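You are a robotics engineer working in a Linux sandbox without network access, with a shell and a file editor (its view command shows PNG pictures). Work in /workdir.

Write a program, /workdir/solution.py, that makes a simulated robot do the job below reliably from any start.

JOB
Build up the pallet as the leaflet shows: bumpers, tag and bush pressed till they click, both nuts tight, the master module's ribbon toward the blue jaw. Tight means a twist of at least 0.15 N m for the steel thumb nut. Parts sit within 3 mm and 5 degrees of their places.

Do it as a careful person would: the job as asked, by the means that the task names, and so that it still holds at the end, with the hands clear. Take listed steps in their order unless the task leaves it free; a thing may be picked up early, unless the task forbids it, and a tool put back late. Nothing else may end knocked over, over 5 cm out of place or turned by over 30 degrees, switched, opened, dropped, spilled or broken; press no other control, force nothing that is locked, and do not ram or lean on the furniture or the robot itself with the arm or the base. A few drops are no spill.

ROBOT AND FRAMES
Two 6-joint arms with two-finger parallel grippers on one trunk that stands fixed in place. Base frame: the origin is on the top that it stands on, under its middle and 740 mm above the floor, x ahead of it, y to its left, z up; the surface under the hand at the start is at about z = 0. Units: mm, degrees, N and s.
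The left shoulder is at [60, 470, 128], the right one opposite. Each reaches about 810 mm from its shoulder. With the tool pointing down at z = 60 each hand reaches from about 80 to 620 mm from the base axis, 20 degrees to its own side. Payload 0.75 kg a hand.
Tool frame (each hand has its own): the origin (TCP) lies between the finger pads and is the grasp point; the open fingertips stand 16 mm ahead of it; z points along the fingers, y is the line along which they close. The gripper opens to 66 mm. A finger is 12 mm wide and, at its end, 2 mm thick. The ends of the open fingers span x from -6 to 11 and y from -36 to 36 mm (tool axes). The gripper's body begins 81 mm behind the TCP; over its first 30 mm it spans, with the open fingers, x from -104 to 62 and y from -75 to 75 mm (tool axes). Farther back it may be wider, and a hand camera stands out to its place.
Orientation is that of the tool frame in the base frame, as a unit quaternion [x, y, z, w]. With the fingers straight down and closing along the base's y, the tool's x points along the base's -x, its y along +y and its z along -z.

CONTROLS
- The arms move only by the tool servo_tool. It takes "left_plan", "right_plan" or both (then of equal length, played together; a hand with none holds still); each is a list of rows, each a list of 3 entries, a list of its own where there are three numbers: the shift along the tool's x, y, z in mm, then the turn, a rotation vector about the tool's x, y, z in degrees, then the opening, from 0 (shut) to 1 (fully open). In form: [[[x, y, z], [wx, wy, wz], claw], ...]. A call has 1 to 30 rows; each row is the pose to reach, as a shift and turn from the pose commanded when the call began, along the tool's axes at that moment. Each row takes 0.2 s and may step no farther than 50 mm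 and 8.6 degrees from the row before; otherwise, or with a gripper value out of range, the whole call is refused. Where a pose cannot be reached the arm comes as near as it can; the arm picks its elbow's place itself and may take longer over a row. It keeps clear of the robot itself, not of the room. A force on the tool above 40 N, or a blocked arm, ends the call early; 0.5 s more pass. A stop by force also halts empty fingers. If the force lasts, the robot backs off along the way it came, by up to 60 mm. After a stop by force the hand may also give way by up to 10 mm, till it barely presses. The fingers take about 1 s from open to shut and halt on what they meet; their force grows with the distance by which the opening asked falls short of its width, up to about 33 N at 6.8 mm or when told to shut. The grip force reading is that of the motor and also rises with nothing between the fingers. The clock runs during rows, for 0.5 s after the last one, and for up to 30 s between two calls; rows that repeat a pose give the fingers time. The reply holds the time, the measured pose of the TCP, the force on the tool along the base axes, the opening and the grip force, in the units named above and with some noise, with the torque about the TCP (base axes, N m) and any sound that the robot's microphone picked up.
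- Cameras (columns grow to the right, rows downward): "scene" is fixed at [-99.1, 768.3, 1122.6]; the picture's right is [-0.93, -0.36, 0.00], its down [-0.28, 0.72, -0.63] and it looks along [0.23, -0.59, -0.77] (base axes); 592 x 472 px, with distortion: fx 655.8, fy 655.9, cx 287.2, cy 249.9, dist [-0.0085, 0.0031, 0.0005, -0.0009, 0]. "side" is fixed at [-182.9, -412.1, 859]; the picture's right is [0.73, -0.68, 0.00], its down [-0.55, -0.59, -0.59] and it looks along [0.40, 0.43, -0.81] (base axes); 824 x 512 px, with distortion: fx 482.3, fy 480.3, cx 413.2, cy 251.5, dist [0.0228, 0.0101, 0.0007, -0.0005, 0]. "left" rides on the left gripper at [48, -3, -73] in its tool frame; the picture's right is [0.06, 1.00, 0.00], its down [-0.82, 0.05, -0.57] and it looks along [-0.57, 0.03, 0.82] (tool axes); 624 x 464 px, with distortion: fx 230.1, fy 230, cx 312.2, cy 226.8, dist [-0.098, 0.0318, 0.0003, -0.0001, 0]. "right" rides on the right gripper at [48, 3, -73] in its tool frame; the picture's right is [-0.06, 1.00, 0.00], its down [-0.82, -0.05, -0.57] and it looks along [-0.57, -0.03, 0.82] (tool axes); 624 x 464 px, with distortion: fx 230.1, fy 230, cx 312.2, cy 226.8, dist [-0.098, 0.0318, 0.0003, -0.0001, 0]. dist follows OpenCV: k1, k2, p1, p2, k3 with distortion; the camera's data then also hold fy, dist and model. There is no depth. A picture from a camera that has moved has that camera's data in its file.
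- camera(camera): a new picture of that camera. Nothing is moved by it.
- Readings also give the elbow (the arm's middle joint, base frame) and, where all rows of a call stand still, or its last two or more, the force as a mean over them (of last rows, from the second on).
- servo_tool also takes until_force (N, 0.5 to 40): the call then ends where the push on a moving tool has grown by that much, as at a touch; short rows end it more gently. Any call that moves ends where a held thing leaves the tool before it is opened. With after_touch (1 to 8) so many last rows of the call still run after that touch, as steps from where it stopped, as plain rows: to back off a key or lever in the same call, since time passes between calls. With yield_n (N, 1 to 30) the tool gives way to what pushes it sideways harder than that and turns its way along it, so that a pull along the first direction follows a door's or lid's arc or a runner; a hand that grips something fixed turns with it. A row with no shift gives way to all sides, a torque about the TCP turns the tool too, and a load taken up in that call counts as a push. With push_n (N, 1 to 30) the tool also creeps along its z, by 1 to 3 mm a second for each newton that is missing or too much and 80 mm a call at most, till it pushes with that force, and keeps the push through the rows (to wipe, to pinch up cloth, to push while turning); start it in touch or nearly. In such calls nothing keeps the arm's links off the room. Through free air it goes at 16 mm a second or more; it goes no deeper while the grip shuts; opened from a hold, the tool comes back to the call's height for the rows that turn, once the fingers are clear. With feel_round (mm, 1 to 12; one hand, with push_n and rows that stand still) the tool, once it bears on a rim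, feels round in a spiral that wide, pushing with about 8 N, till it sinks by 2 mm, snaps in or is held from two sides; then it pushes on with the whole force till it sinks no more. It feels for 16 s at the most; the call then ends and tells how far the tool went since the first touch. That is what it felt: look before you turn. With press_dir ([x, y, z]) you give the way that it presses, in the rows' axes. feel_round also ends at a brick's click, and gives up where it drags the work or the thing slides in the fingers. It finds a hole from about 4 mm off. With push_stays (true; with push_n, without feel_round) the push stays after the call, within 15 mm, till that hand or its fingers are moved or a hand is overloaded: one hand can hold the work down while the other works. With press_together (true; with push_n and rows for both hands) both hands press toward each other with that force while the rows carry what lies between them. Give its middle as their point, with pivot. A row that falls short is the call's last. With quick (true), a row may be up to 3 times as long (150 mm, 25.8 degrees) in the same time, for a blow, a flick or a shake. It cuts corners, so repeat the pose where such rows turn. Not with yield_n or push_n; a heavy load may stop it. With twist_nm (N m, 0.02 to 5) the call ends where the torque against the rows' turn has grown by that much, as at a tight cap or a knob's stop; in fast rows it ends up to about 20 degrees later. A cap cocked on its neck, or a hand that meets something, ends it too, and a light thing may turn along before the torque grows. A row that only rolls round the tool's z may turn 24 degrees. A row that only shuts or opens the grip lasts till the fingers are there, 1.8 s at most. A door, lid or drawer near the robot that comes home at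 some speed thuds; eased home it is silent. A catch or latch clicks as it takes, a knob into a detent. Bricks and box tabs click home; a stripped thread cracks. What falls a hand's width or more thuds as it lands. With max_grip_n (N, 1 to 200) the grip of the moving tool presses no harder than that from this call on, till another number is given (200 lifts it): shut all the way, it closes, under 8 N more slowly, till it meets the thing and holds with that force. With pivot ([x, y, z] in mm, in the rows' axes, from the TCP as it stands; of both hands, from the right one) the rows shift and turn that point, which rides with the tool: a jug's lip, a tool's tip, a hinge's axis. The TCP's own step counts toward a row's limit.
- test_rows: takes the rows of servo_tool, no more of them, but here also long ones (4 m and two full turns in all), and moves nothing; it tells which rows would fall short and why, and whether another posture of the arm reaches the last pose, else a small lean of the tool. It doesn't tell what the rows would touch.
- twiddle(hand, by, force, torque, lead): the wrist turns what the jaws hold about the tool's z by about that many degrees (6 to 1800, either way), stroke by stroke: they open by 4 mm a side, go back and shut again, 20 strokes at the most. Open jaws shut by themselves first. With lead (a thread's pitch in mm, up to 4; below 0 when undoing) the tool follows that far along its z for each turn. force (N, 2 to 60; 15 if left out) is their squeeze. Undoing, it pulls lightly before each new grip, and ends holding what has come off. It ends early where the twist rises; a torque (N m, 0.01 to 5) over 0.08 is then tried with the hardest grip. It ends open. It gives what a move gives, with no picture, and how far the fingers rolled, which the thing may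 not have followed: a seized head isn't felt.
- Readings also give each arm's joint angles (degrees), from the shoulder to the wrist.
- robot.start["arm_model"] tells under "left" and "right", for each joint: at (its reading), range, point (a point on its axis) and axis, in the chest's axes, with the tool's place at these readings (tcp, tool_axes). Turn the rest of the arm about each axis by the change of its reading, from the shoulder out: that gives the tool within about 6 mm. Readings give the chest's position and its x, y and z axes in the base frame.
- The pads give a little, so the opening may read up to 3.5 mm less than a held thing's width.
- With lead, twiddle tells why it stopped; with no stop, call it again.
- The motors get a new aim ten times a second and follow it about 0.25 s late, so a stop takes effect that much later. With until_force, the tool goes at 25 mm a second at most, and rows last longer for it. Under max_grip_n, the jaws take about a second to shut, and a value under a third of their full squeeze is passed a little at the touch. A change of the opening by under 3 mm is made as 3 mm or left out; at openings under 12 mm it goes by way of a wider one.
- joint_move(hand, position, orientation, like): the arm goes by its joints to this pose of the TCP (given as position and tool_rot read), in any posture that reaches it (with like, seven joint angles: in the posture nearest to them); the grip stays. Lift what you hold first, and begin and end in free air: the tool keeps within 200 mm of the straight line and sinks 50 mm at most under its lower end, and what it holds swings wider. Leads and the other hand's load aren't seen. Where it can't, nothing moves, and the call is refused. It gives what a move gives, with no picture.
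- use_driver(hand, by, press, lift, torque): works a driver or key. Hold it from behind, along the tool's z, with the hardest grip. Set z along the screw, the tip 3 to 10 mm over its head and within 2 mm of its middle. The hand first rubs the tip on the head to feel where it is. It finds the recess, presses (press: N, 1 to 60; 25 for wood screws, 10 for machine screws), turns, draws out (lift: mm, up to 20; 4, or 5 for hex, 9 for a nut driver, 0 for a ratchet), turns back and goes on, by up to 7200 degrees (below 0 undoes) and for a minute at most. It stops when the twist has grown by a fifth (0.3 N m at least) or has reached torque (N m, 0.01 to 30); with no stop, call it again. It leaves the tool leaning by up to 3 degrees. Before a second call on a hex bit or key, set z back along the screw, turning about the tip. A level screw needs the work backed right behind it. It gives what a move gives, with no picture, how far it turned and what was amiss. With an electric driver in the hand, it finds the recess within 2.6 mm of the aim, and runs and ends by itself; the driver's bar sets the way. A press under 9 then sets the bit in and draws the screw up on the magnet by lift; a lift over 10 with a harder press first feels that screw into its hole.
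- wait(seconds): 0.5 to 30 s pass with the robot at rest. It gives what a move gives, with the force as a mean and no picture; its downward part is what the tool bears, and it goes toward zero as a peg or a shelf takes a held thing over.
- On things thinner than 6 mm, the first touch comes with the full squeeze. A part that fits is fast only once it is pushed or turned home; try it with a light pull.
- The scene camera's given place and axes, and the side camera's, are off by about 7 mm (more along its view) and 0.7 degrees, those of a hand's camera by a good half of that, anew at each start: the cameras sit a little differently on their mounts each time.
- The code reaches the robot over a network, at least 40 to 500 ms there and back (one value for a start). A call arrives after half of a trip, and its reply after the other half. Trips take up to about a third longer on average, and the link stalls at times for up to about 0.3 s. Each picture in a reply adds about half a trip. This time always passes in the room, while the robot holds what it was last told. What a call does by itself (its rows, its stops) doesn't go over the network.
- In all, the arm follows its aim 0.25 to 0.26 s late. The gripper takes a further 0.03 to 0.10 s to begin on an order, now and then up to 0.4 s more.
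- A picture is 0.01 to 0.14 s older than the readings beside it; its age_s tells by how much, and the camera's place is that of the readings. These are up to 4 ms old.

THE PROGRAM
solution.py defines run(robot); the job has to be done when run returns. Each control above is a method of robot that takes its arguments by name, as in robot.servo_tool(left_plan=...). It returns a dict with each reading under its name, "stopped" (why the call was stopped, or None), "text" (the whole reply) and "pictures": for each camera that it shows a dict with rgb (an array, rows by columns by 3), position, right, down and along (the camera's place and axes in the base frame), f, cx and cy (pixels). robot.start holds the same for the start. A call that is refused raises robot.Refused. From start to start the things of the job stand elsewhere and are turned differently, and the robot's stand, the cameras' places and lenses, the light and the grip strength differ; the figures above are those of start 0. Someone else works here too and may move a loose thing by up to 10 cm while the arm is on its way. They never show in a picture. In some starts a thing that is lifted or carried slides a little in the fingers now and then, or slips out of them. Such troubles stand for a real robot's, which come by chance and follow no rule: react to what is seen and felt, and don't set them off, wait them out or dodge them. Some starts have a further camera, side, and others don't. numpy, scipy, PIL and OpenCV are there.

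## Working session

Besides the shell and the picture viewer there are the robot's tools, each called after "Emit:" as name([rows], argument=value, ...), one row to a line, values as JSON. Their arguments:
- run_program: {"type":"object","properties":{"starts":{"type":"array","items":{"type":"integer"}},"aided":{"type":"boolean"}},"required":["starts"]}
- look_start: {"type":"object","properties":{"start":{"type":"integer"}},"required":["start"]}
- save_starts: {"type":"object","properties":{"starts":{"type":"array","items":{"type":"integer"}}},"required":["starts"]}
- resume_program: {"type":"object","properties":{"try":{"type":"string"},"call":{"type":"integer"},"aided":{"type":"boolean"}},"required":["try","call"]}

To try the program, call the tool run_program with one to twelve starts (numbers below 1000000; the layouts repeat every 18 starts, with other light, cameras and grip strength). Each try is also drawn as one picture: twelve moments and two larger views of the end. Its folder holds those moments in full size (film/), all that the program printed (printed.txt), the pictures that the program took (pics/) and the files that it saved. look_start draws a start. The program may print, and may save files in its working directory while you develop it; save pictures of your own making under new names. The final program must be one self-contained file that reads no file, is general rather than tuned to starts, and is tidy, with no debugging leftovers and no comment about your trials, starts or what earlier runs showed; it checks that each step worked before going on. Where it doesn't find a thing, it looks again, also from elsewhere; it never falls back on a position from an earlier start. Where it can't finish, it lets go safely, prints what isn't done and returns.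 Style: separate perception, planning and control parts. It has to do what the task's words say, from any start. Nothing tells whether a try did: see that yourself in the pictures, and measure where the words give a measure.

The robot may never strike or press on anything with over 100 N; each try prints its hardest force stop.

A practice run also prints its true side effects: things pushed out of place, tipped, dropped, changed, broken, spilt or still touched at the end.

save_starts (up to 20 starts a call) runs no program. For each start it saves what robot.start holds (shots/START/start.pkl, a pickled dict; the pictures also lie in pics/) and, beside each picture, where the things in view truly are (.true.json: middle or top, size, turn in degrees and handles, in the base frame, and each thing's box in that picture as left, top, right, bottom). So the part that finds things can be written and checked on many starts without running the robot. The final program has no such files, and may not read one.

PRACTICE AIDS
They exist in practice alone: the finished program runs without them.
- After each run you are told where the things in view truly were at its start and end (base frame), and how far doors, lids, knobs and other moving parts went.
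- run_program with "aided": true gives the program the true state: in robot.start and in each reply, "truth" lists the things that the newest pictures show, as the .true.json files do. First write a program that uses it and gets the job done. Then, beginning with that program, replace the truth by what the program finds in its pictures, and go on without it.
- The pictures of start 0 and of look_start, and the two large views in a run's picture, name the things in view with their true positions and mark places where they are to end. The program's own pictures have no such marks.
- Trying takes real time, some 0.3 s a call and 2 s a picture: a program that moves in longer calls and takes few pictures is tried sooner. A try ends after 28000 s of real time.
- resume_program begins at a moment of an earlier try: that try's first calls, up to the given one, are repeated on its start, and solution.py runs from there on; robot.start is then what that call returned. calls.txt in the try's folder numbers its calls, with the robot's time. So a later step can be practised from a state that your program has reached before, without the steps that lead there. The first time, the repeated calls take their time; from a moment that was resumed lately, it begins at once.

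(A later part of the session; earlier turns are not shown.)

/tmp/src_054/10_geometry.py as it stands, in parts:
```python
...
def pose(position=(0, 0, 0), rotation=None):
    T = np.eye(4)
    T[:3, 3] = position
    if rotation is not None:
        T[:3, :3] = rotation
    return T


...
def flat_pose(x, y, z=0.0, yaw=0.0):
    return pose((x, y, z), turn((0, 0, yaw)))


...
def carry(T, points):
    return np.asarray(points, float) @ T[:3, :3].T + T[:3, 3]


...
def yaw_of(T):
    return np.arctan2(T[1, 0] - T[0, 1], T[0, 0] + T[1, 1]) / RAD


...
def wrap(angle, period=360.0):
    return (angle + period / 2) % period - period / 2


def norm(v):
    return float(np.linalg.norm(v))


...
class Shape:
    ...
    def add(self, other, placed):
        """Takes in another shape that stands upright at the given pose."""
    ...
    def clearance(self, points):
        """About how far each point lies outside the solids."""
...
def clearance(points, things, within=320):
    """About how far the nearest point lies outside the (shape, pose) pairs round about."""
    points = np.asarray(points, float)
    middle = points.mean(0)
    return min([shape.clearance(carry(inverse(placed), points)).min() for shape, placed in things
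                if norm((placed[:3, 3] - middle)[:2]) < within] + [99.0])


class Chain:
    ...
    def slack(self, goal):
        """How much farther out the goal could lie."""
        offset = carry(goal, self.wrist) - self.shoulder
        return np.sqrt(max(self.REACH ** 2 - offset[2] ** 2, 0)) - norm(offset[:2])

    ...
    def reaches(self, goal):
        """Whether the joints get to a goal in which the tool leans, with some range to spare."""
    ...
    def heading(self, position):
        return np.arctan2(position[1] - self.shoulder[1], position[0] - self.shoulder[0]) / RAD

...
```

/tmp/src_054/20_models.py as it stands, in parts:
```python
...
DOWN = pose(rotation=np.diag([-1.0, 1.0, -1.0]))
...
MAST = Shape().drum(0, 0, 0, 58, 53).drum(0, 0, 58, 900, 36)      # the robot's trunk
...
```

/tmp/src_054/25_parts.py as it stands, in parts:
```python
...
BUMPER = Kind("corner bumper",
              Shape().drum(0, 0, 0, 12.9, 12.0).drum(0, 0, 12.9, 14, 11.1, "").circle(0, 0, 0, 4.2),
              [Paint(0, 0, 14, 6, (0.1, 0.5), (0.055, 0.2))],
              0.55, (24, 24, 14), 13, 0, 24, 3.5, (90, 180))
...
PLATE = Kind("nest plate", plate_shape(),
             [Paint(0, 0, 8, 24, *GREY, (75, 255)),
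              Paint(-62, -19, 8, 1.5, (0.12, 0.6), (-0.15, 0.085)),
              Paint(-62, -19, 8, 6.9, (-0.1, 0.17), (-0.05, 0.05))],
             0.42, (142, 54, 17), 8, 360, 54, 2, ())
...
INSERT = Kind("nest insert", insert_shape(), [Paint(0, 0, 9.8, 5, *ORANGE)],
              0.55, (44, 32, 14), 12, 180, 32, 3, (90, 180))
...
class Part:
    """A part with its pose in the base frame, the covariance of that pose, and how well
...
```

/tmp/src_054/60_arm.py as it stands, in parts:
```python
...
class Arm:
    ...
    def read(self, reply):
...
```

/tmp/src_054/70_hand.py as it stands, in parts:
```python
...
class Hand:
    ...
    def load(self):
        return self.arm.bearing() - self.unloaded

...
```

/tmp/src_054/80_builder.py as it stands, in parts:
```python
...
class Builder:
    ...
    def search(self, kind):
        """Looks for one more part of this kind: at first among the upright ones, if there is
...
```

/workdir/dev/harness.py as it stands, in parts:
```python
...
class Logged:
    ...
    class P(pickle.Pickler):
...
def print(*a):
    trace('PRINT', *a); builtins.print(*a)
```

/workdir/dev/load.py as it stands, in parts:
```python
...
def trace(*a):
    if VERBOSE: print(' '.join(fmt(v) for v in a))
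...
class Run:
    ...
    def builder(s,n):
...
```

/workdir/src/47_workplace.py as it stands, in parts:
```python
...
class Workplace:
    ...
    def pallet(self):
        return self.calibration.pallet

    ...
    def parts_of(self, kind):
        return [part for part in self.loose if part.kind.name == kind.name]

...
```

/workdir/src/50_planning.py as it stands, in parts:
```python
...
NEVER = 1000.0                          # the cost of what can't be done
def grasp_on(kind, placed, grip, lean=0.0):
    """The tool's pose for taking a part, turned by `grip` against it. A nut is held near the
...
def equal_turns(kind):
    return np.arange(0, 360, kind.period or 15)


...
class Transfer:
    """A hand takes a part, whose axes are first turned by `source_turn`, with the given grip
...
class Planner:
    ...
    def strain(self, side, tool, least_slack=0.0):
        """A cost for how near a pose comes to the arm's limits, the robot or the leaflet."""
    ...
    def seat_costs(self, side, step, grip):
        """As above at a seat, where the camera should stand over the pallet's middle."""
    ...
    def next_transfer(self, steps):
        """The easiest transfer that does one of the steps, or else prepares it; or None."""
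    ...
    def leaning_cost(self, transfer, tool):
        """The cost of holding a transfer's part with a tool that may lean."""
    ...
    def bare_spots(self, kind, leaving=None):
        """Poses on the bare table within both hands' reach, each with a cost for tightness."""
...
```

View /tmp/a.png

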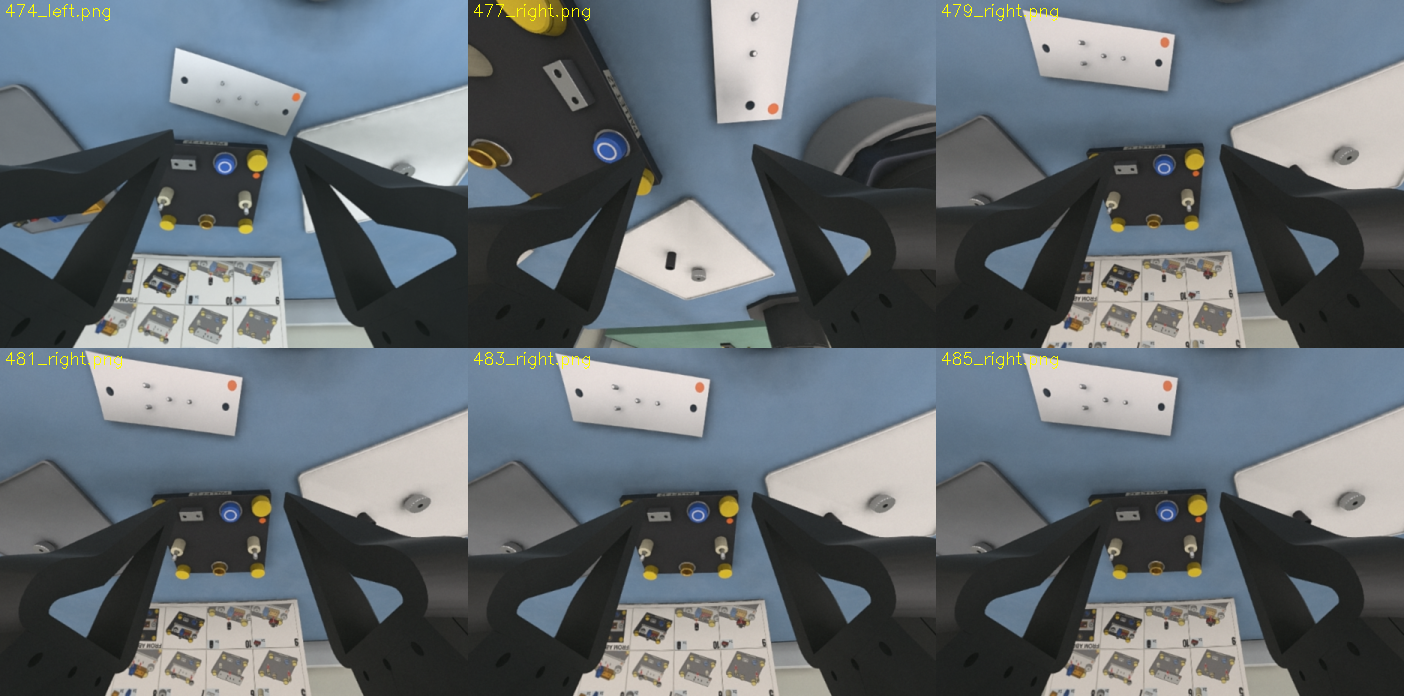

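```bash
cd /workdir; ls -d runs/05[0-3]_start{159,177}; sed -n 1,200p src/10_geometry.py | sed -n '/^class Chain/,$p'; sed -n '/^class Kind/,/^def /p' src/20_models.py src/25_parts.py | head -90; sed -n 125,135p src/25_parts.py
```

```text
runs/050_start159
runs/052_start177
class Kind:
    """A kind of part. `face` is the height of the face it is known by from above, `period`
    the turn after which it looks the same (0: it is round), `width` what lies between the
    fingers, which close along its y, and `hold` the fingertips' height above its foot.
    A sighting counts if the share `least` of its edges is borne out. When it topples, it
    comes to rest at one of the tilts `falls`, and is then taken at the height `waist`."""

    def __init__(self, name, shape, paints, least, size, face, period, width, hold,
                 falls=(90,), waist=None):
        self.name, self.shape, self.paints, self.least = name, shape, paints, least
        self.length, self.breadth, self.height = size
        self.face, self.period, self.width, self.hold = face, period, width, hold
        self.radius = np.hypot(*size[:2]) / 2 if period else size[0] / 2
        self.falls, self.waist = falls, waist or self.height / 2
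        self.outline = np.vstack([shape.edge_points(np.array([0, 0, 1e4]), 2e-4)[0], (0, 0, 0)])

    def turned(self, angle):
        """The same kind with its shape turned about its z, so that it topples onto another
        side when it is tilted about its y."""
        other, spin = copy.copy(self), flat_pose(0, 0, 0, angle)
        other.shape = Shape(self.shape.contrast).add(self.shape, spin)
        other.outline = carry(spin, self.outline)
        if angle % 180:
            other.length, other.breadth, other.width = self.breadth, self.length, self.length
        return other

    def endwise(self):
        """The same kind as it is held between its foot and its top."""
        other = copy.copy(self)
        other.width, other.waist = self.height, self.height / 2
        return other

    def bottom(self, placed):
        """The height of the lowest point of such a part."""
        return carry(placed, self.outline)[:, 2].min()

    def lying(self, x, y, floor, bearing, tilt):
        """The pose of such a part on the floor, with its middle over a place and its axis
        tilted toward a bearing."""
        tilted = pose(rotation=turn((0, tilt, 0))) @ pose((0, 0, -self.height / 2))
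        return flat_pose(x, y, floor - self.bottom(tilted), bearing) @ tilted

    def ways_to_lie(self, place, tilts):
        """Poses at a place, about 30 degrees apart, each with the kind turned to suit it."""
        sides = [self] + [self.turned(angle) for angle in range(90, self.period, 90)]
        return [(kind, kind.lying(*place, bearing, tilt)) for tilt in tilts
                for kind in (sides if 45 < tilt < 180 else [self])
                for bearing in range(0, 360 if tilt % 180 else self.period or 1, 30)]


BUMPER = Kind("corner bumper",
              Shape().drum(0, 0, 0, 12.9, 12.0).drum(0, 0, 12.9, 14, 11.1, "").circle(0, 0, 0, 4.2),
              [Paint(0, 0, 14, 6, (0.1, 0.5), (0.055, 0.2))],
              0.55, (24, 24, 14), 13, 0, 24, 3.5, (90, 180))
TARGET = Kind("switch target",
              Shape(6.0).block(0, 0, 0, 11.9, 30, 14)
              .circle(9, 0, 11.9, 2.5).circle(-9, 0, 11.9, 2.5),
              [Paint(0, 0, 12, 4, *GREY, (42, 255))], 0.6, (30, 14, 12), 12, 180, 14, 3)
TAG = Kind("data tag",
           Shape().drum(0, 0, 0, 12, 11.9).circle(0, 0, 13, 8.1).circle(0, 0, 13, 6.3),
           [Paint(0, 0, 13, 10, *BLUE)], 0.55, (24, 24, 13), 13, 0, 24, 5.5, (90, 180))
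BUSH = Kind("sleeve bush",
            Shape(7.0).drum(0, 0, 1.2, 13.3, 10.93, "side foot")
            .circle(0, 0, 14, 10.93).circle(0, 0, 13.3, 7.9),
            [Paint(0, 0, 14, 10, (0.04, 0.4), (0.01, 0.12))],
            0.5, (22, 22, 14), 14, 0, 22, 5.5, (90, 180))
PILLAR = Kind("spacer pillar", Shape().drum(0, 0, 0, 20, 8.9).circle(0, 0, 20, 3.3),
              [Paint(0, 0, 20, 6, (-0.03, 0.18), (-0.02, 0.06), (90, 255))],
              0.52, (18, 18, 20), 20, 0, 18, 5)
PLATE = Kind("nest plate", plate_shape(),
             [Paint(0, 0, 8, 24, *GREY, (75, 255)),
              Paint(-62, -19, 8, 1.5, (0.12, 0.6), (-0.15, 0.085)),
              Paint(-62, -19, 8, 6.9, (-0.1, 0.17), (-0.05, 0.05))],
             0.42, (142, 54, 17), 8, 360, 54, 2, ())
NUT = Kind("steel thumb nut", nut_shape(), [Paint(0, 0, 15, 8, *GREY, (50, 255))],
           0.42, (26, 26, 15), 15, 0, 26, 5, (40, 90, 180), 10)
JAW = Kind("jaw block",
           Shape().block(0, 0, 0, 20.8, 14.9, 29.8)
           .circle(0, 9, 20.8, 2.5).circle(0, -9, 20.8, 2.5),
           [Paint(0, 0, 21, 4, *BLUE)], 0.55, (15, 30, 21), 21, 180, 30, 6)
INSERT = Kind("nest insert", insert_shape(), [Paint(0, 0, 9.8, 5, *ORANGE)],
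              0.55, (44, 32, 14), 12, 180, 32, 3, (90, 180))
MODULE = Kind("master module", module_shape(),
              [Paint(12.5, -6.5, 11.4, 1.8, (0.08, 0.6), (-0.25, 0.01)),
               Paint(-10.5, 4.4, 11.4, 2.7, (-0.07, 0.16), (-0.07, 0.04), (80, 255)),
               Paint(-10.3, -5, 11.4, 3, (-0.1, 0.15), (0.01, 0.4), (0, 150))],
              0.45, (34, 22, 27), 11.4, 360, 22, 5.5, (90, 113, 135, 180), 6.5)
SLEEVE = Kind("lens sleeve", Shape(4.0).drum(0, 0, 0.4, 23, 7.38).circle(0, 0, 23, 5.32),
              [Paint(0, 0, 23, 6.2, (-0.12, 0.12), (-0.06, 0.06), (0, 100))],
              0.6, (15, 15, 23), 23, 0, 15, 13)
            0.5, (22, 22, 14), 14, 0, 22, 5.5, (90, 180))
PILLAR = Kind("spacer pillar", Shape().drum(0, 0, 0, 20, 8.9).circle(0, 0, 20, 3.3),
              [Paint(0, 0, 20, 6, (-0.03, 0.18), (-0.02, 0.06), (90, 255))],
              0.52, (18, 18, 20), 20, 0, 18, 5)
PLATE = Kind("nest plate", plate_shape(),
             [Paint(0, 0, 8, 24, *GREY, (75, 255)),
              Paint(-62, -19, 8, 1.5, (0.12, 0.6), (-0.15, 0.085)),
              Paint(-62, -19, 8, 6.9, (-0.1, 0.17), (-0.05, 0.05))],
             0.42, (142, 54, 17), 8, 360, 54, 2, ())
NUT = Kind("steel thumb nut", nut_shape(), [Paint(0, 0, 15, 8, *GREY, (50, 255))],
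           0.42, (26, 26, 15), 15, 0, 26, 5, (40, 90, 180), 10)
```

```bash
cd /workdir; grep -n "class Chain" -A95 src/*.py | cut -d- -f3- | cut -c1-110; cat >> dev/load.py <<'E'
def upgrade(w):
    if hasattr(w,'bare'):
        bare=cv2.medianBlur(w.bare.astype(np.uint8),3)
        w.room=cv2.distanceTransform(np.pad(bare[1:-1,1:-1],1),cv2.DIST_L2,5)*4
def at_stage(d,kind):
    R=Run(d)
    for k in sorted(R.states):
        b=R.builder(k+1); upgrade(b.workplace)
        stage=[s for s in b.stages if not b.done.issuperset(s)][0]; steps=[s for s in stage if s not in b.done]
        if steps[0].kind is kind: return b,steps
E
cat > /tmp/t.py <<'E'
exec(open('/workdir/dev/load.py').read())
b,steps=at_stage('052_start177',PLATE); w=b.workplace; P=b.planner
part=w.parts_of(PLATE)[0]; part.pose=flat_pose(86,-128,0,-101)
print(w.pallet[:2,3], P.next_transfer(steps))
for side in P.chains:
  ch=P.chains[side]
  for grip in (0,180):
    for lean in (-34,-22,0,22,34):
        tool=grasp_on(PLATE,part.pose,grip,lean); body=carry(tool,P.BODY); fore=np.linspace(carry(tool,ch.wrist),ch.shoulder,20)
        t=Transfer(0,side,part,grip,0,lean=lean)
        print(side,grip,lean,'roll',round(wrap(yaw_of(tool@DOWN)-ch.heading(tool[:3,3]))),'slack',round(ch.slack(pose((0,0,12))@tool)),'mast',MAST.clearance(body).min().round(),(MAST.clearance(fore).min()-25).round(),'strain',round(P.strain(side,tool)),round(P.leaning_cost(t,tool)),ch.reaches(tool))
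print([(s[:2,3],round(yaw_of(s)),t) for s,t in P.bare_spots(PLATE,part)])
for side in P.chains:
  for grip in (0,180): print(side,grip,P.seat_costs(side,steps[0],grip))
E
python3 /tmp/t.py
```

```text
src/10_geometry.py:233:class Chain:
    """The six moving joints of an arm."""

    JOINTS = [0, 1, 3, 4, 5, 6]
    REACH = 599.0       # from the shoulder to the wrist, with the elbow still a little bent

    def __init__(self, model, chest):
        self.rest = np.array(model["at"], float)[self.JOINTS]
        self.limits = np.array(model["range"], float)[self.JOINTS]
        self.points = np.array(model["point"], float)[self.JOINTS] + chest
        axes = np.array(model["axis"], float)[self.JOINTS]
        self.axes = axes / np.linalg.norm(axes, axis=1, keepdims=True)
        self.tool = pose(np.array(model["tcp"]) + chest,
                         Rotation.from_matrix(np.array(model["tool_axes"]).T).as_matrix())
        self.shoulder = self.points[1]
        self.wrist = carry(inverse(self.tool), self.points[4])
        self.roll_sign = np.sign(self.axes[5] @ self.tool[:3, 2])

    def forward(self, angles):
        """The tool's pose, and its twist in base axes for a degree of each joint."""
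        R, shift = np.eye(3), np.zeros(3)
        axes, points = np.empty((6, 3)), np.empty((6, 3))
        for k in range(6):
            axes[k], points[k] = R @ self.axes[k], R @ self.points[k] + shift
            R = R @ turn(self.axes[k] * (angles[k] - self.rest[k]))
            shift = points[k] - R @ self.points[k]
        T = pose(shift, R) @ self.tool
        return T, np.vstack([np.cross(axes, T[:3, 3] - points).T * RAD, axes.T])

    def place(self, angles):
        return self.forward(angles)[0]

    def slack(self, goal):
        """How much farther out the goal could lie."""
        offset = carry(goal, self.wrist) - self.shoulder
        return np.sqrt(max(self.REACH ** 2 - offset[2] ** 2, 0)) - norm(offset[:2])

    def solve(self, goal, angles):
        """The joint angles near the given ones that reach the goal, or come near it."""
        outward = turn((0, 0, self.heading(carry(goal, self.wrist))))[:, 0]
        goal = pose(outward * min(self.slack(goal), 0)) @ goal
        angles = np.array(angles, float)
        for _ in range(60):
            T, J = self.forward(angles)
            miss = np.r_[goal[:3, 3] - T[:3, 3], turn_vector(goal[:3, :3] @ T[:3, :3].T)]
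            step = np.linalg.solve(J.T @ J + 1e-4 * np.eye(6), J.T @ miss)
            size = np.abs(step).max()
            angles += step * min(1.0, 15 / max(size, 1e-9))
            angles[2] = max(angles[2], 20.0)
            if size < 1e-3:
                break
        return angles

    def reaches(self, goal):
        """Whether the joints get to a goal in which the tool leans, with some range to spare."""
        angles = self.rest * (0, 1, 1, 1, 1, 0)
        angles = self.solve(hand_pose(goal[:3, 3], self.heading(goal[:3, 3])), angles)
        angles[5] = self.roll_sign * -wrap(yaw_of(goal @ DOWN) - self.heading(goal[:3, 3]))
        angles = self.solve(goal, angles)
        spare = np.minimum(angles - self.limits.min(1), self.limits.max(1) - angles).min()
        return bool(spare > 8 and angles[2] < 157 and abs(angles[3]) < 70 and angles[4] > 30
                    and self.slack(goal) > 10)

    def heading(self, position):
        return np.arctan2(position[1] - self.shoulder[1], position[0] - self.shoulder[0]) / RAD

    def span(self, position):
        return norm(np.asarray(position)[:2] - self.shoulder[:2])
[276.12 -98.99] None
left 0 -34 roll -14 slack 110 mast -14.0 46.0 strain 1000 1000 False
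left 0 -22 roll -14 slack 69 mast -2.0 35.0 strain 1000 1000 True
left 0 0 roll -13 slack -12 mast 15.0 19.0 strain 1000 1000 False
left 0 22 roll -13 slack -88 mast 50.0 6.0 strain 1000 1000 False
left 0 34 roll -13 slack -124 mast 66.0 2.0 strain 1000 1000 False
left 180 -34 roll 166 slack 116 mast -16.0 48.0 strain 1000 1000 False
left 180 -22 roll 166 slack 76 mast -5.0 37.0 strain 1000 1000 True
left 180 0 roll 166 slack -5 mast -2.0 20.0 strain 1000 1000 False
left 180 22 roll 167 slack -82 mast 21.0 7.0 strain 1000 1000 False
left 180 34 roll 167 slack -119 mast 46.0 4.0 strain 1000 1000 False
right 0 -34 roll 173 slack 135 mast -14.0 48.0 strain 1000 1000 False
right 0 -22 roll 173 slack 172 mast -2.0 52.0 strain 1000 1000 False
right 0 0 roll 173 slack 251 mast 15.0 96.0 strain 1000 1000 False
right 0 22 roll 173 slack 333 mast 50.0 144.0 strain 1000 1000 False
right 0 34 roll 173 slack 375 mast 66.0 179.0 strain 1000 1000 False
right 180 -34 roll -6 slack 130 mast -16.0 49.0 strain 1000 1000 True
right 180 -22 roll -6 slack 166 mast -5.0 51.0 strain 1000 1000 True
right 180 0 roll -7 slack 244 mast -2.0 91.0 strain 1000 1000 True
right 180 22 roll -7 slack 326 mast 21.0 138.0 strain 3 3 False
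right 180 34 roll -7 slack 369 mast 46.0 174.0 strain 2 2 False
[(array([ 110., -104.]), 0, np.float64(0.0)), (array([366.,  24.]), 0, np.float64(15.095839322242796)), (array([110., -96.]), 0, np.float64(0.0)), (array([326.,  32.]), 15, np.float64(24.0)), (array([ 110., -104.]), 15, np.float64(8.0)), (array([334.,  32.]), 15, np.float64(24.0)), (array([ 110., -104.]), 30, np.float64(8.0)), (array([110., -96.]), 30, np.float64(8.0)), (array([110., -88.]), 30, np.float64(8.0)), (array([ 110., -104.]), 45, np.float64(0.0)), (array([110., -96.]), 45, np.float64(0.0)), (array([110., -88.]), 45, np.float64(0.0)), (array([ 118., -104.]), 60, np.float64(0.0)), (array([ 126., -104.]), 60, np.float64(8.0)), (array([118., -96.]), 60, np.float64(0.0)), (array([134., -96.]), 75, np.float64(0.0)), (array([142., -64.]), 75, np.float64(0.0)), (array([134., -88.]), 75, np.float64(0.0)), (array([142., -80.]), 90, np.float64(0.0)), (array([142., -88.]), 90, np.float64(0.0)), (array([142., -72.]), 90, np.float64(0.0)), (array([134., -96.]), 105, np.float64(0.0)), (array([134., -88.]), 105, np.float64(0.0)), (array([ 134., -104.]), 105, np.float64(0.0)), (array([ 118., -104.]), 120, np.float64(0.0)), (array([ 126., -104.]), 120, np.float64(8.0)), (array([118., -96.]), 120, np.float64(0.0)), (array([ 110., -104.]), 135, np.float64(0.0)), (array([110., -96.]), 135, np.float64(0.0)), (array([110., -88.]), 135, np.float64(0.0)), (array([ 110., -104.]), 150, np.float64(8.0)), (array([110., -96.]), 150, np.float64(8.0)), (array([390.,   8.]), 150, np.float64(24.0)), (array([390.,   8.]), 165, np.float64(16.0)), (array([382.,   8.]), 165, np.float64(20.800000190734863)), (array([ 110., -104.]), 165, np.float64(8.0)), (array([ 110., -104.]), 180, np.float64(0.0)), (array([366.,  24.]), 180, np.float64(15.095839322242796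)), (array([110., -96.]), 180, np.float64(0.0)), (array([326.,  32.]), -165, np.float64(24.0)), (array([ 110., -104.]), -165, np.float64(8.0)), (array([334.,  32.]), -165, np.float64(24.0)), (array([ 110., -104.]), -150, np.float64(8.0)), (array([110., -96.]), -150, np.float64(8.0)), (array([110., -88.]), -150, np.float64(8.0)), (array([ 110., -104.]), -135, np.float64(0.0)), (array([110., -96.]), -135, np.float64(0.0)), (array([110., -88.]), -135, np.float64(0.0)), (array([ 118., -104.]), -120, np.float64(0.0)), (array([ 126., -104.]), -120, np.float64(8.0)), (array([118., -96.]), -120, np.float64(0.0)), (array([134., -96.]), -105, np.float64(0.0)), (array([142., -64.]), -105, np.float64(0.0)), (array([134., -88.]), -105, np.float64(0.0)), (array([142., -80.]), -90, np.float64(0.0)), (array([142., -88.]), -90, np.float64(0.0)), (array([142., -72.]), -90, np.float64(0.0)), (array([134., -96.]), -75, np.float64(0.0)), (array([134., -88.]), -75, np.float64(0.0)), (array([ 134., -104.]), -75, np.float64(0.0)), (array([ 118., -104.]), -60, np.float64(0.0)), (array([ 126., -104.]), -60, np.float64(8.0)), (array([118., -96.]), -60, np.float64(0.0)), (array([ 110., -104.]), -45, np.float64(0.0)), (array([110., -96.]), -45, np.float64(0.0)), (array([110., -88.]), -45, np.float64(0.0)), (array([ 110., -104.]), -30, np.float64(8.0)), (array([110., -96.]), -30, np.float64(8.0)), (array([390.,   8.]), -30, np.float64(24.0)), (array([390.,   8.]), -15, np.float64(16.0)), (array([382.,   8.]), -15, np.float64(20.800000190734863)), (array([ 110., -104.]), -15, np.float64(8.0))]
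left 0 [2000.]
left 180 [2000.]
right 0 [4.43]
right 180 [4.49]
```

```bash
cd /workdir; cat > /tmp/cover.py <<'E'
exec(open('/workdir/dev/load.py').read())
b,steps=at_stage('052_start177',PLATE); w=b.workplace; P=b.planner
w.loose=[]; w.things=lambda but=None: []
print({s:c.limits.tolist() for s,c in P.chains.items()})
def feasible(kind,placed,leans,shifts=(0,)):
    part=Part(kind,placed,np.eye(6),1.0)
    for shift in shifts:
      for lean in leans:
        for side in P.chains:
            for grip in (0,180):
                for spin in equal_turns(kind)[::1 if kind.period else 2]:
                    tool=grasp_on(kind,placed@flat_pose(shift,0,0,spin),grip,lean)
                    t=Transfer(0,side,part,grip,spin,lean=lean)
                    if lean==0 and P.strain(side,tool)<NEVER: return True
                    if P.leaning_cost(t,tool)<NEVER and P.chains[side].reaches(tool): return True
    return False
def foot_free(kind,placed):
    pts=np.array([(i*kind.length/2,j*kind.breadth/2,0) for i in np.linspace(-1,1,7) for j in (-1,1)])
    return (np.linalg.norm(carry(placed,pts)[:,:2],axis=1).min()>56) if kind.period else norm(placed[:2,3])>56+kind.radius
kind={'plate':PLATE,'bumper':BUMPER,'insert':INSERT}[sys.argv[1]]
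for name,leans,shifts in eval(sys.argv[2]):
    print(name); tot=bad=0
    for x in range(160,-1,-20):
        row=''
        for y in range(180,-181,-20):
            ps=[flat_pose(x,y,0,a) for a in (range(5,180,30) if kind.period else (0,))]
            ps=[p for p in ps if foot_free(kind,p)]
            n=sum(not feasible(kind,p,leans,shifts) for p in ps); tot+=len(ps); bad+=n
            row+='   ' if not ps else ' . ' if not n else '%d/%d'%(n,len(ps)) if kind.period else ' X '
            row+=' '
        print('%4d'%x,row)
    print(bad,tot)
E
(python3 /tmp/cover.py plate "[('now',(0,22,-22,34,-34),(0,)),('fine',(0,11,-11,22,-22,34,-34),(0,))]" > /tmp/c1.txt &
python3 /tmp/cover.py bumper "[('now',(0,22,-22,34,-34),(0,)),('fine',(0,11,-11,22,-22,34,-34,45,-45),(0,))]" > /tmp/c2.txt; wait); cat /tmp/c1.txt /tmp/c2.txt
```

```text
{'left': [[-175.0, 175.0], [-104.0, 70.0], [2.0, 178.0], [-175.0, 175.0], [-105.0, 126.0], [-175.0, 175.0]], 'right': [[-175.0, 175.0], [-104.0, 70.0], [2.0, 178.0], [-175.0, 175.0], [-105.0, 126.0], [-175.0, 175.0]]}
now
 160  .   .   .   .   .   .   .   .   .   .   .   .   .   .   .   .   .   .   .  
 140  .   .   .   .   .   .   .   .   .   .   .   .   .   .   .   .   .   .   .  
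 120  .   .   .   .   .   .   .   .   .   .   .   .   .   .   .   .   .   .   .  
 100  .   .   .  1/6  .  1/5 1/3 2/2 2/3 2/2 2/2 2/3 1/3 1/4  .  1/6  .   .   .  
  80  .   .  1/6 1/6 1/4 2/3 2/3 2/2             1/1 2/2 1/3 1/5 1/6  .   .   .  
  60  .   .  1/6 1/6 1/3 2/2 1/1                     1/1 2/3 1/3 2/6 1/6  .   .  
  40  .   .  1/6  .  1/3 1/1                             2/2 1/2 1/4 1/6  .   .  
  20  .   .  1/6  .  2/2                                     1/3  .  1/6  .   .  
   0  .   .   .   .  1/2                                     1/2  .  1/6  .   .  
60 697
fine
 160  .   .   .   .   .   .   .   .   .   .   .   .   .   .   .   .   .   .   .  
 140  .   .   .   .   .   .   .   .   .   .   .   .   .   .   .   .   .   .   .  
 120  .   .   .   .   .   .   .   .   .   .   .   .   .   .   .   .   .   .   .  
 100  .   .   .   .   .  1/5 1/3 2/2 2/3 2/2 2/2 2/3 1/3 1/4  .   .   .   .   .  
  80  .   .   .  1/6 1/4 2/3 2/3 2/2             1/1 2/2 1/3 1/5  .   .   .   .  
  60  .   .   .  1/6 1/3 2/2 1/1                     1/1 2/3 1/3 1/6  .   .   .  
  40  .   .   .   .  1/3 1/1                             2/2 1/2  .   .   .   .  
  20  .   .   .   .  2/2                                     1/3  .   .   .   .  
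   0  .   .   .   .  1/2                                     1/2  .   .   .   .  
47 697
{'left': [[-175.0, 175.0], [-104.0, 70.0], [2.0, 178.0], [-175.0, 175.0], [-105.0, 126.0], [-175.0, 175.0]], 'right': [[-175.0, 175.0], [-104.0, 70.0], [2.0, 178.0], [-175.0, 175.0], [-105.0, 126.0], [-175.0, 175.0]]}
now
 160  .   .   .   .   .   .   .   .   .   .   .   .   .   .   .   .   .   .   .  
 140  .   .   .   .   .   .   .   .   .   .   .   .   .   .   .   .   .   .   .  
 120  .   .   .   .   .   .   .   .   .   .   .   .   .   .   .   .   .   .   .  
 100  .   .   .   .   .   .   .   .   .   .   .   .   .   .   .   .   .   .   .  
  80  .   .   .   .   .   .   .   .   .   .   .   .   .   .   .   .   .   .   .  
  60  .   .   .   .   .   .   .   .               .   .   .   .   .   .   .   .  
  40  .   .   .   .   .   .   .                       .   .   .   .   .   .   .  
  20  .   .   .   .   .   .                               .   .   .   .   .   .  
   0  .   .   .   .   .   .                               .   .   .   .   .   .  
0 149
fine
 160  .   .   .   .   .   .   .   .   .   .   .   .   .   .   .   .   .   .   .  
 140  .   .   .   .   .   .   .   .   .   .   .   .   .   .   .   .   .   .   .  
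 120  .   .   .   .   .   .   .   .   .   .   .   .   .   .   .   .   .   .   .  
 100  .   .   .   .   .   .   .   .   .   .   .   .   .   .   .   .   .   .   .  
  80  .   .   .   .   .   .   .   .   .   .   .   .   .   .   .   .   .   .   .  
  60  .   .   .   .   .   .   .   .               .   .   .   .   .   .   .   .  
  40  .   .   .   .   .   .   .                       .   .   .   .   .   .   .  
  20  .   .   .   .   .   .                               .   .   .   .   .   .  
   0  .   .   .   .   .   .                               .   .   .   .   .   .  
0 149
```

```bash
cd /workdir; python3 /tmp/cover.py insert "[('fine',(0,11,-11,22,-22,34,-34),(0,))]" | tail -11; python3 - <<'E'
import glob,re,collections
C=collections.defaultdict(list); seen=set()
for f in sorted(glob.glob('runs/05[0-3]*/trace.txt'),reverse=True):
    lay=int(f.split('start')[1].split('/')[0])%18
    if lay in seen: continue
    seen.add(lay)
    L=[l for l in open(f) if '=====' in l and 'finish' not in l]
    for a,b in zip(L,L[1:]):
        m=re.search(r'relay \[(\S+) (\S+)\]',a)
        if m: C[lay].append((' '.join(b.split()[3:5]),int(float(m[1])),int(float(m[2]))))
for k in sorted(C): print(k,C[k])
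E
grep -h "isn't where it was seen" runs/05[0-9]*/printed.txt | sort | uniq -c; ls -d runs/05[0-9]* | wc -l;  grep -h "slipped" runs/05[0-9]*/printed.txt | sort | uniq -c
```

```text
fine
 160  .   .   .   .   .   .   .   .   .   .   .   .   .   .   .   .   .   .   .  
 140  .   .   .   .   .   .   .   .   .   .   .   .   .   .   .   .   .   .   .  
 120  .   .   .   .   .   .   .   .   .   .   .   .   .   .   .   .   .   .   .  
 100  .   .   .   .   .  1/6 1/6 2/6 2/6 2/6 2/6 2/6 1/6 1/6  .   .   .   .   .  
  80  .   .   .  1/6 1/6 2/6 2/6 2/6 3/5 2/3 2/5 3/6 3/6 2/6 1/6  .   .   .   .  
  60  .   .   .  1/6 2/6 3/6 4/6 1/1                 3/6 3/6 2/6 1/6  .   .   .  
  40  .   .   .  1/6 2/6 4/6                         1/1 4/6 3/6 1/6  .   .   .  
  20  .   .   .  1/6 3/6 4/5                             4/5 3/6 1/6  .   .   .  
   0  .   .   .   .  1/6 3/3                             3/3 3/6 1/6  .   .   .  
101 859
1 [('corner bumper', 158, 56), ('sleeve bush', 158, 48), ('nest insert', 158, 64), ('jaw block', 158, 48), ('master module', 158, 48)]
2 [('spacer pillar', 350, 0), ('steel thumb', 358, 0)]
3 [('sleeve bush', 158, 48), ('nest insert', 150, 64), ('jaw block', 158, 48), ('master module', 158, 48)]
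4 [('corner bumper', 150, -64), ('nest plate', 118, -80), ('lens sleeve', 150, -64)]
6 [('corner bumper', 158, -56), ('sleeve bush', 158, 56), ('nest insert', 158, -64), ('jaw block', 158, -56), ('master module', 158, -64)]
7 [('corner bumper', 150, -56), ('sleeve bush', 150, 64), ('nest insert', 142, 72), ('master module', 150, 64)]
8 [('corner bumper', 158, 48), ('sleeve bush', 158, -48), ('nest insert', 166, -24), ('jaw block', 158, 48), ('master module', 158, 48), ('master module', 158, 64)]
10 [('spacer pillar', 142, -80), ('steel thumb', 358, 0)]
11 [('corner bumper', 158, 48), ('sleeve bush', 158, 48), ('nest insert', 158, 48), ('jaw block', 158, 56), ('master module', 158, 56)]
14 [('corner bumper', 158, 48), ('sleeve bush', 158, 48), ('nest insert', 158, 48), ('jaw block', 158, 56), ('master module', 158, 48)]
15 [('corner bumper', 150, -64), ('corner bumper', 150, -64), ('nest plate', 142, -64), ('lens sleeve', 150, -72)]
16 [('spacer pillar', 350, 0), ('(relay [350.0', 350, 0), ('steel thumb', 350, 0)]
17 [('corner bumper', 158, -48), ('sleeve bush', 158, -56), ('master module', 158, -64)]
     17 Trying again: the corner bumper isn't where it was seen
      1 Trying again: the data tag isn't where it was seen
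      2 Trying again: the jaw block isn't where it was seen
      1 Trying again: the lens sleeve isn't where it was seen
     12 Trying again: the nest insert isn't where it was seen
      4 Trying again: the nest plate isn't where it was seen
      2 Trying again: the sleeve bush isn't where it was seen
      7 Trying again: the spacer pillar isn't where it was seen
      8 Trying again: the steel thumb nut isn't where it was seen
      3 Trying again: the switch target isn't where it was seen
99
      1 Trying again: the master module slipped out of the fingers
      7 Trying again: the nest plate slipped out of the fingers
      2 Trying again: the sleeve bush slipped out of the fingers
      3 Trying again: the steel thumb nut slipped out of the fingers
```

```bash
cd /workdir; sed -n '/^def plate_shape/,/^class Kind/p' src/20_models.py | head -70; sed -n '/^class Part/,/^def /p' src/*.py | head -80; grep -n "endwise\|\.grip\b" src/*.py; grep -n "def find_plate" -A32 src/45_views.py src/25_parts.py src/30_edges.py | cut -d- -f3-
```

```text
class Part:
    """A part with its pose in the base frame, the covariance of that pose, and how well
    the last picture of it bore the pose out."""

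    def __init__(self, kind, placed, spread, support):
        self.kind, self.pose, self.spread, self.support = kind, placed, spread, support

    @property
    def position(self):
        """Where its foot is, or would be if it stood upright round the same middle."""
        half = (0, 0, self.kind.height / 2)
        return carry(self.pose, half) - half

    @property
    def askew(self):
        return tilt_of(self.pose) > ASKEW

    @property
    def toppled(self):
        return tilt_of(self.pose) > 30 and bool(self.kind.falls)

    @property
    def top(self):
        half = np.array([self.kind.length, self.kind.breadth, self.kind.height]) / 2
        return self.position[2] + half[2] + np.abs(self.pose[2, :3]) @ half

    @property
    def merit(self):
        """Decides between sightings in one place; a large part explains more."""
        return self.support * self.kind.radius ** 0.3


class Held:
    """A part between the fingers: its pose in the tool's axes, as meant and as it is, how well
    a picture bore that out, and where the part was taken from."""

    def __init__(self, kind, meant, tool, origin):
        self.kind, self.meant, self.origin = kind, meant, origin
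        self.pose, self.support = inverse(tool) @ origin, None
        self.pose = self.squared()

    def squared(self):
        """The pose, with the part flat against the fingers and midway between them."""
        return nudged(self.meant, twist_between(self.meant, self.pose) * (1, 0, 1, 0, 1, 0))


class Step:
    """A part's seat in the pallet's axes, the height at which the part first meets what
    guides it there, how it is finished, and the earlier step whose part carries the seat."""

    def __init__(self, kind, seat, entry, finish=None, host=None):
        self.kind, self.seat, self.entry = kind, pose(seat), entry
        self.finish, self.host = finish, host

    def __str__(self):
        return "{} at ({:g}, {:g})".format(self.kind.name, *self.seat[:2, 3])


def leaflet():
src/25_parts.py:86:    def endwise(self):
src/50_planning.py:64:        self.cost, self.side, self.part, self.grip, self.lean = cost, side, part, grip, lean
src/50_planning.py:69:        return self.part.kind.endwise() if self.grip % 180 else self.part.kind
src/50_planning.py:78:        return grasp(self.kind, self.source, self.grip, self.lean)
src/70_hand.py:156:            meant = inverse(grasp_on(kind, np.eye(4), transfer.grip, transfer.lean))
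src/45_views.py:275:def find_plate(view, dot, things):
    """The nest plate at whatever slant and height, with its dot in line with a place; or None."""
    def score(fit):
        return fit.count * (fit.support - 0.45)

    eye = view.camera[:3, 3]
    fits = [view.fit(PLATE.shape, guess, variances(3, 3, 5, 5, 4, 2), things)
            for height in range(10, 80, 11)
            for guess in slants_about(view, eye + (dot - eye) * (eye[2] - height) / (eye - dot)[2])]
    best = max((view.fit(PLATE.shape, fit.placed, variances(1, 1, 3, 4, 2, 1), things)
                for fit in sorted(fits, key=score)[-3:]), key=score)
    trace("plate", best.support, best.count, best.placed[:3, 3], tilt_of(best.placed))  #dev
    if score(best) > 35 and view.has_colours(PLATE, best.placed):
        return Part(PLATE, best.placed, variances(2, 2, 3, 2, 1.5, 1), best.support)
    return None


def overlap(first, second):
    """Whether the middle of either part lies within the plan of the other."""
    def within(part, other):
        x, y, _ = np.abs(turn((0, 0, -bearing_of(other.pose))) @ (part.position - other.position))
        return x < other.kind.length / 2 + 3 and y < other.kind.breadth / 2 + 3
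    return within(first, second) or within(second, first)


def without_overlaps(parts):
    kept = []
    for part in sorted(parts, key=lambda part: -part.merit):
        if not any(overlap(part, other) for other in kept):
            kept.append(part)
    return kept
```

```bash
cd /workdir; sed -n 1,64p src/25_parts.py; grep -n "def slants_about" -A22 src/45_views.py; sed -n '/^def leaflet/,$p' src/25_parts.py
```

```text
def insert_shape():
    shape = Shape().block(0, 0, 0, 9.8, 44, 32, "foot").rectangle(0, 0, 13.5, 44, 32)
    for i in (1, -1):
        shape.block(20 * i, 0, 0, 13.3, 4, 32, "").block(0, 14 * i, 0, 13.3, 44, 4, "")
        shape.circle(10 * i, 0, 9.8, 2.5)
        for j in (1, -1):
            shape.line((22 * i, 16 * j, 0), (22 * i, 16 * j, 13.5))
    return shape


def plate_shape():
    shape = Shape().block(0, 0, 0, 8, 142, 54).circle(-62, -19, 8, 4.4)
    for x, y in ((-21.75, 0), (-1.75, 0), (19.25, 9), (19.25, -9)):
        shape.drum(x, y, 8, 17, 2, "")
    return shape.circle(58, 0, 8, 3.5).circle(-58, 0, 8, 3.5)


def nut_shape():
    shape = Shape().drum(0, 0, 5, 15, 12.55, "side foot").drum(0, 0, 0, 5, 6.9, "side foot")
    return shape.circle(0, 0, 15, 12.2).circle(0, 0, 15, 3.1).circle(0, 0, 0, 3.2)


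def module_shape():
    shape = Shape(7.0).block(0, 0, 0, 1.8, 33.6, 21.6, "foot")
    shape.block(0, 0, 1.8, 11.4, 31.7, 20.2, "top foot").block(12, 2.7, 11, 24, 5, 5, "")
    shape.drum(3.8, 0, 11.4, 14.9, 7.9, "top").drum(3.8, 0, 14.9, 26.3, 4.8, "top")
    return shape.rectangle(-10.5, 4.4, 11.4, 10.3, 7.2).rectangle(-10.3, -5, 11.4, 9.6, 7.8)


class Paint:
    """Spots on a part and the ranges of their warmth (red against blue), greenness and
    brightness."""

    def __init__(self, x, y, z, radius, warmth, green, bright=(0, 255)):
        self.spots = ring(x, y, z, radius)
        self.ranges = np.array([warmth, green, bright], float)

    def suits(self, colours):
        """Whether colours lie within the ranges. Red and green that are clipped in a bright
        picture may truly be stronger."""
        clipped = (colours > 250) & (colours[..., 2:] < 225)
        return np.any([self.within(colours * (1 + clipped * np.array(gain)))
                       for gain in (0, (0.3, 0, 0), 0.3)], axis=0)

    def within(self, colours):
        red, green, blue = np.moveaxis(colours, -1, 0)
        total = red + green + blue + 1e-3
        measures = np.stack([(red - blue) / total, (green - (red + blue) / 2) / total, total / 3],
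                            axis=-1)
        return ((measures >= self.ranges[:, 0]) & (measures <= self.ranges[:, 1])).all(-1)


GREY = (-0.07, 0.09), (-0.04, 0.04)
BLUE = (-0.5, -0.17), (-0.12, 0.02)
ORANGE = (0.18, 0.6), (-0.12, 0.085)


class Kind:
    """A kind of part. `face` is the height of the face it is known by from above, `period`
    the turn after which it looks the same (0: it is round), `width` what lies between the
    fingers, which close along its y, and `hold` the fingertips' height above its foot.
    A sighting counts if the share `least` of its edges is borne out. When it topples, it
254:def slants_about(view, dot):
255-    """The nest plate's poses with its dot at a place whose outline suits the picture best,
256-    one for either way that it may be rolled."""
257-    origin = pose(-PLATE.paints[1].spots.mean(0))
258-    corners = carry(origin, [(i * PLATE.length / 2, j * PLATE.breadth / 2, PLATE.face)
259-                             for i, j in ((1, 1), (-1, 1), (-1, -1), (1, -1), (1, 1))])
260-    outline = np.linspace(corners[:-1], corners[1:], 7, axis=1).reshape(-1, 3)
261-    field = cv2.GaussianBlur(view.picture.edges, (0, 0), 2.5)
262-    for rolls in (range(-60, 1, 10), range(0, 61, 10)):
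263-        turns = list(itertools.product(range(0, 360, 3), range(-24, 25, 6), rolls))
264-        rotations = Rotation.from_euler("ZYX", turns, degrees=True).as_matrix()
265-        points = dot + (rotations @ outline.T).transpose(0, 2, 1).reshape(-1, 3)
266-        pixels = view.picture.project(carry(inverse(view.camera), points)).reshape(-1, 7, 2)
267-        along = doubled(np.diff(pixels, axis=1).reshape(-1, 2))
268-        along /= np.linalg.norm(along, axis=1, keepdims=True) + 1e-9
269-        middles = ((pixels[:, 1:] + pixels[:, :-1]) / 2).astype(np.float32)
270-        found = cv2.remap(field, middles.reshape(len(turns), -1, 2), None, cv2.INTER_LINEAR)
271-        merit = -(found * along.reshape(found.shape)).sum((1, 2))
272-        yield pose(dot, rotations[merit.argmax()]) @ origin
273-
274-
275-def find_plate(view, dot, things):
276-    """The nest plate at whatever slant and height, with its dot in line with a place; or None."""
def leaflet():
    """The leaflet's stages in their order. Within a stage the order is free."""
    bush = Step(BUSH, (0, 58, DECK), 17.9, "click")
    plate = Step(PLATE, (0, 0, 34), 49.3)
    insert = Step(INSERT, (-11.75, 0, 42), 51, host=plate)
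    return [[Step(BUMPER, (x, y, DECK), 23, "click") for x in (-66, 66) for y in (-66, 66)],
            [Step(TARGET, (26, -58, DECK), 23)],
            [Step(TAG, (-26, -58, DECK), 17.9, "click")],
            [bush],
            [Step(PILLAR, (x, 0, DECK), 49.3) for x in (-58, 58)],
            [plate],
            [Step(NUT, (x, 0, 42), 49.3, "screw") for x in (-58, 58)],
            [insert],
            [Step(JAW, (19.25, 0, 42), 51, host=plate)],
            [Step(MODULE, (-11.75, 0, 51.8), 55.5, host=insert)],
            [Step(SLEEVE, (0, 58, 17), 28, host=bush)]]
```

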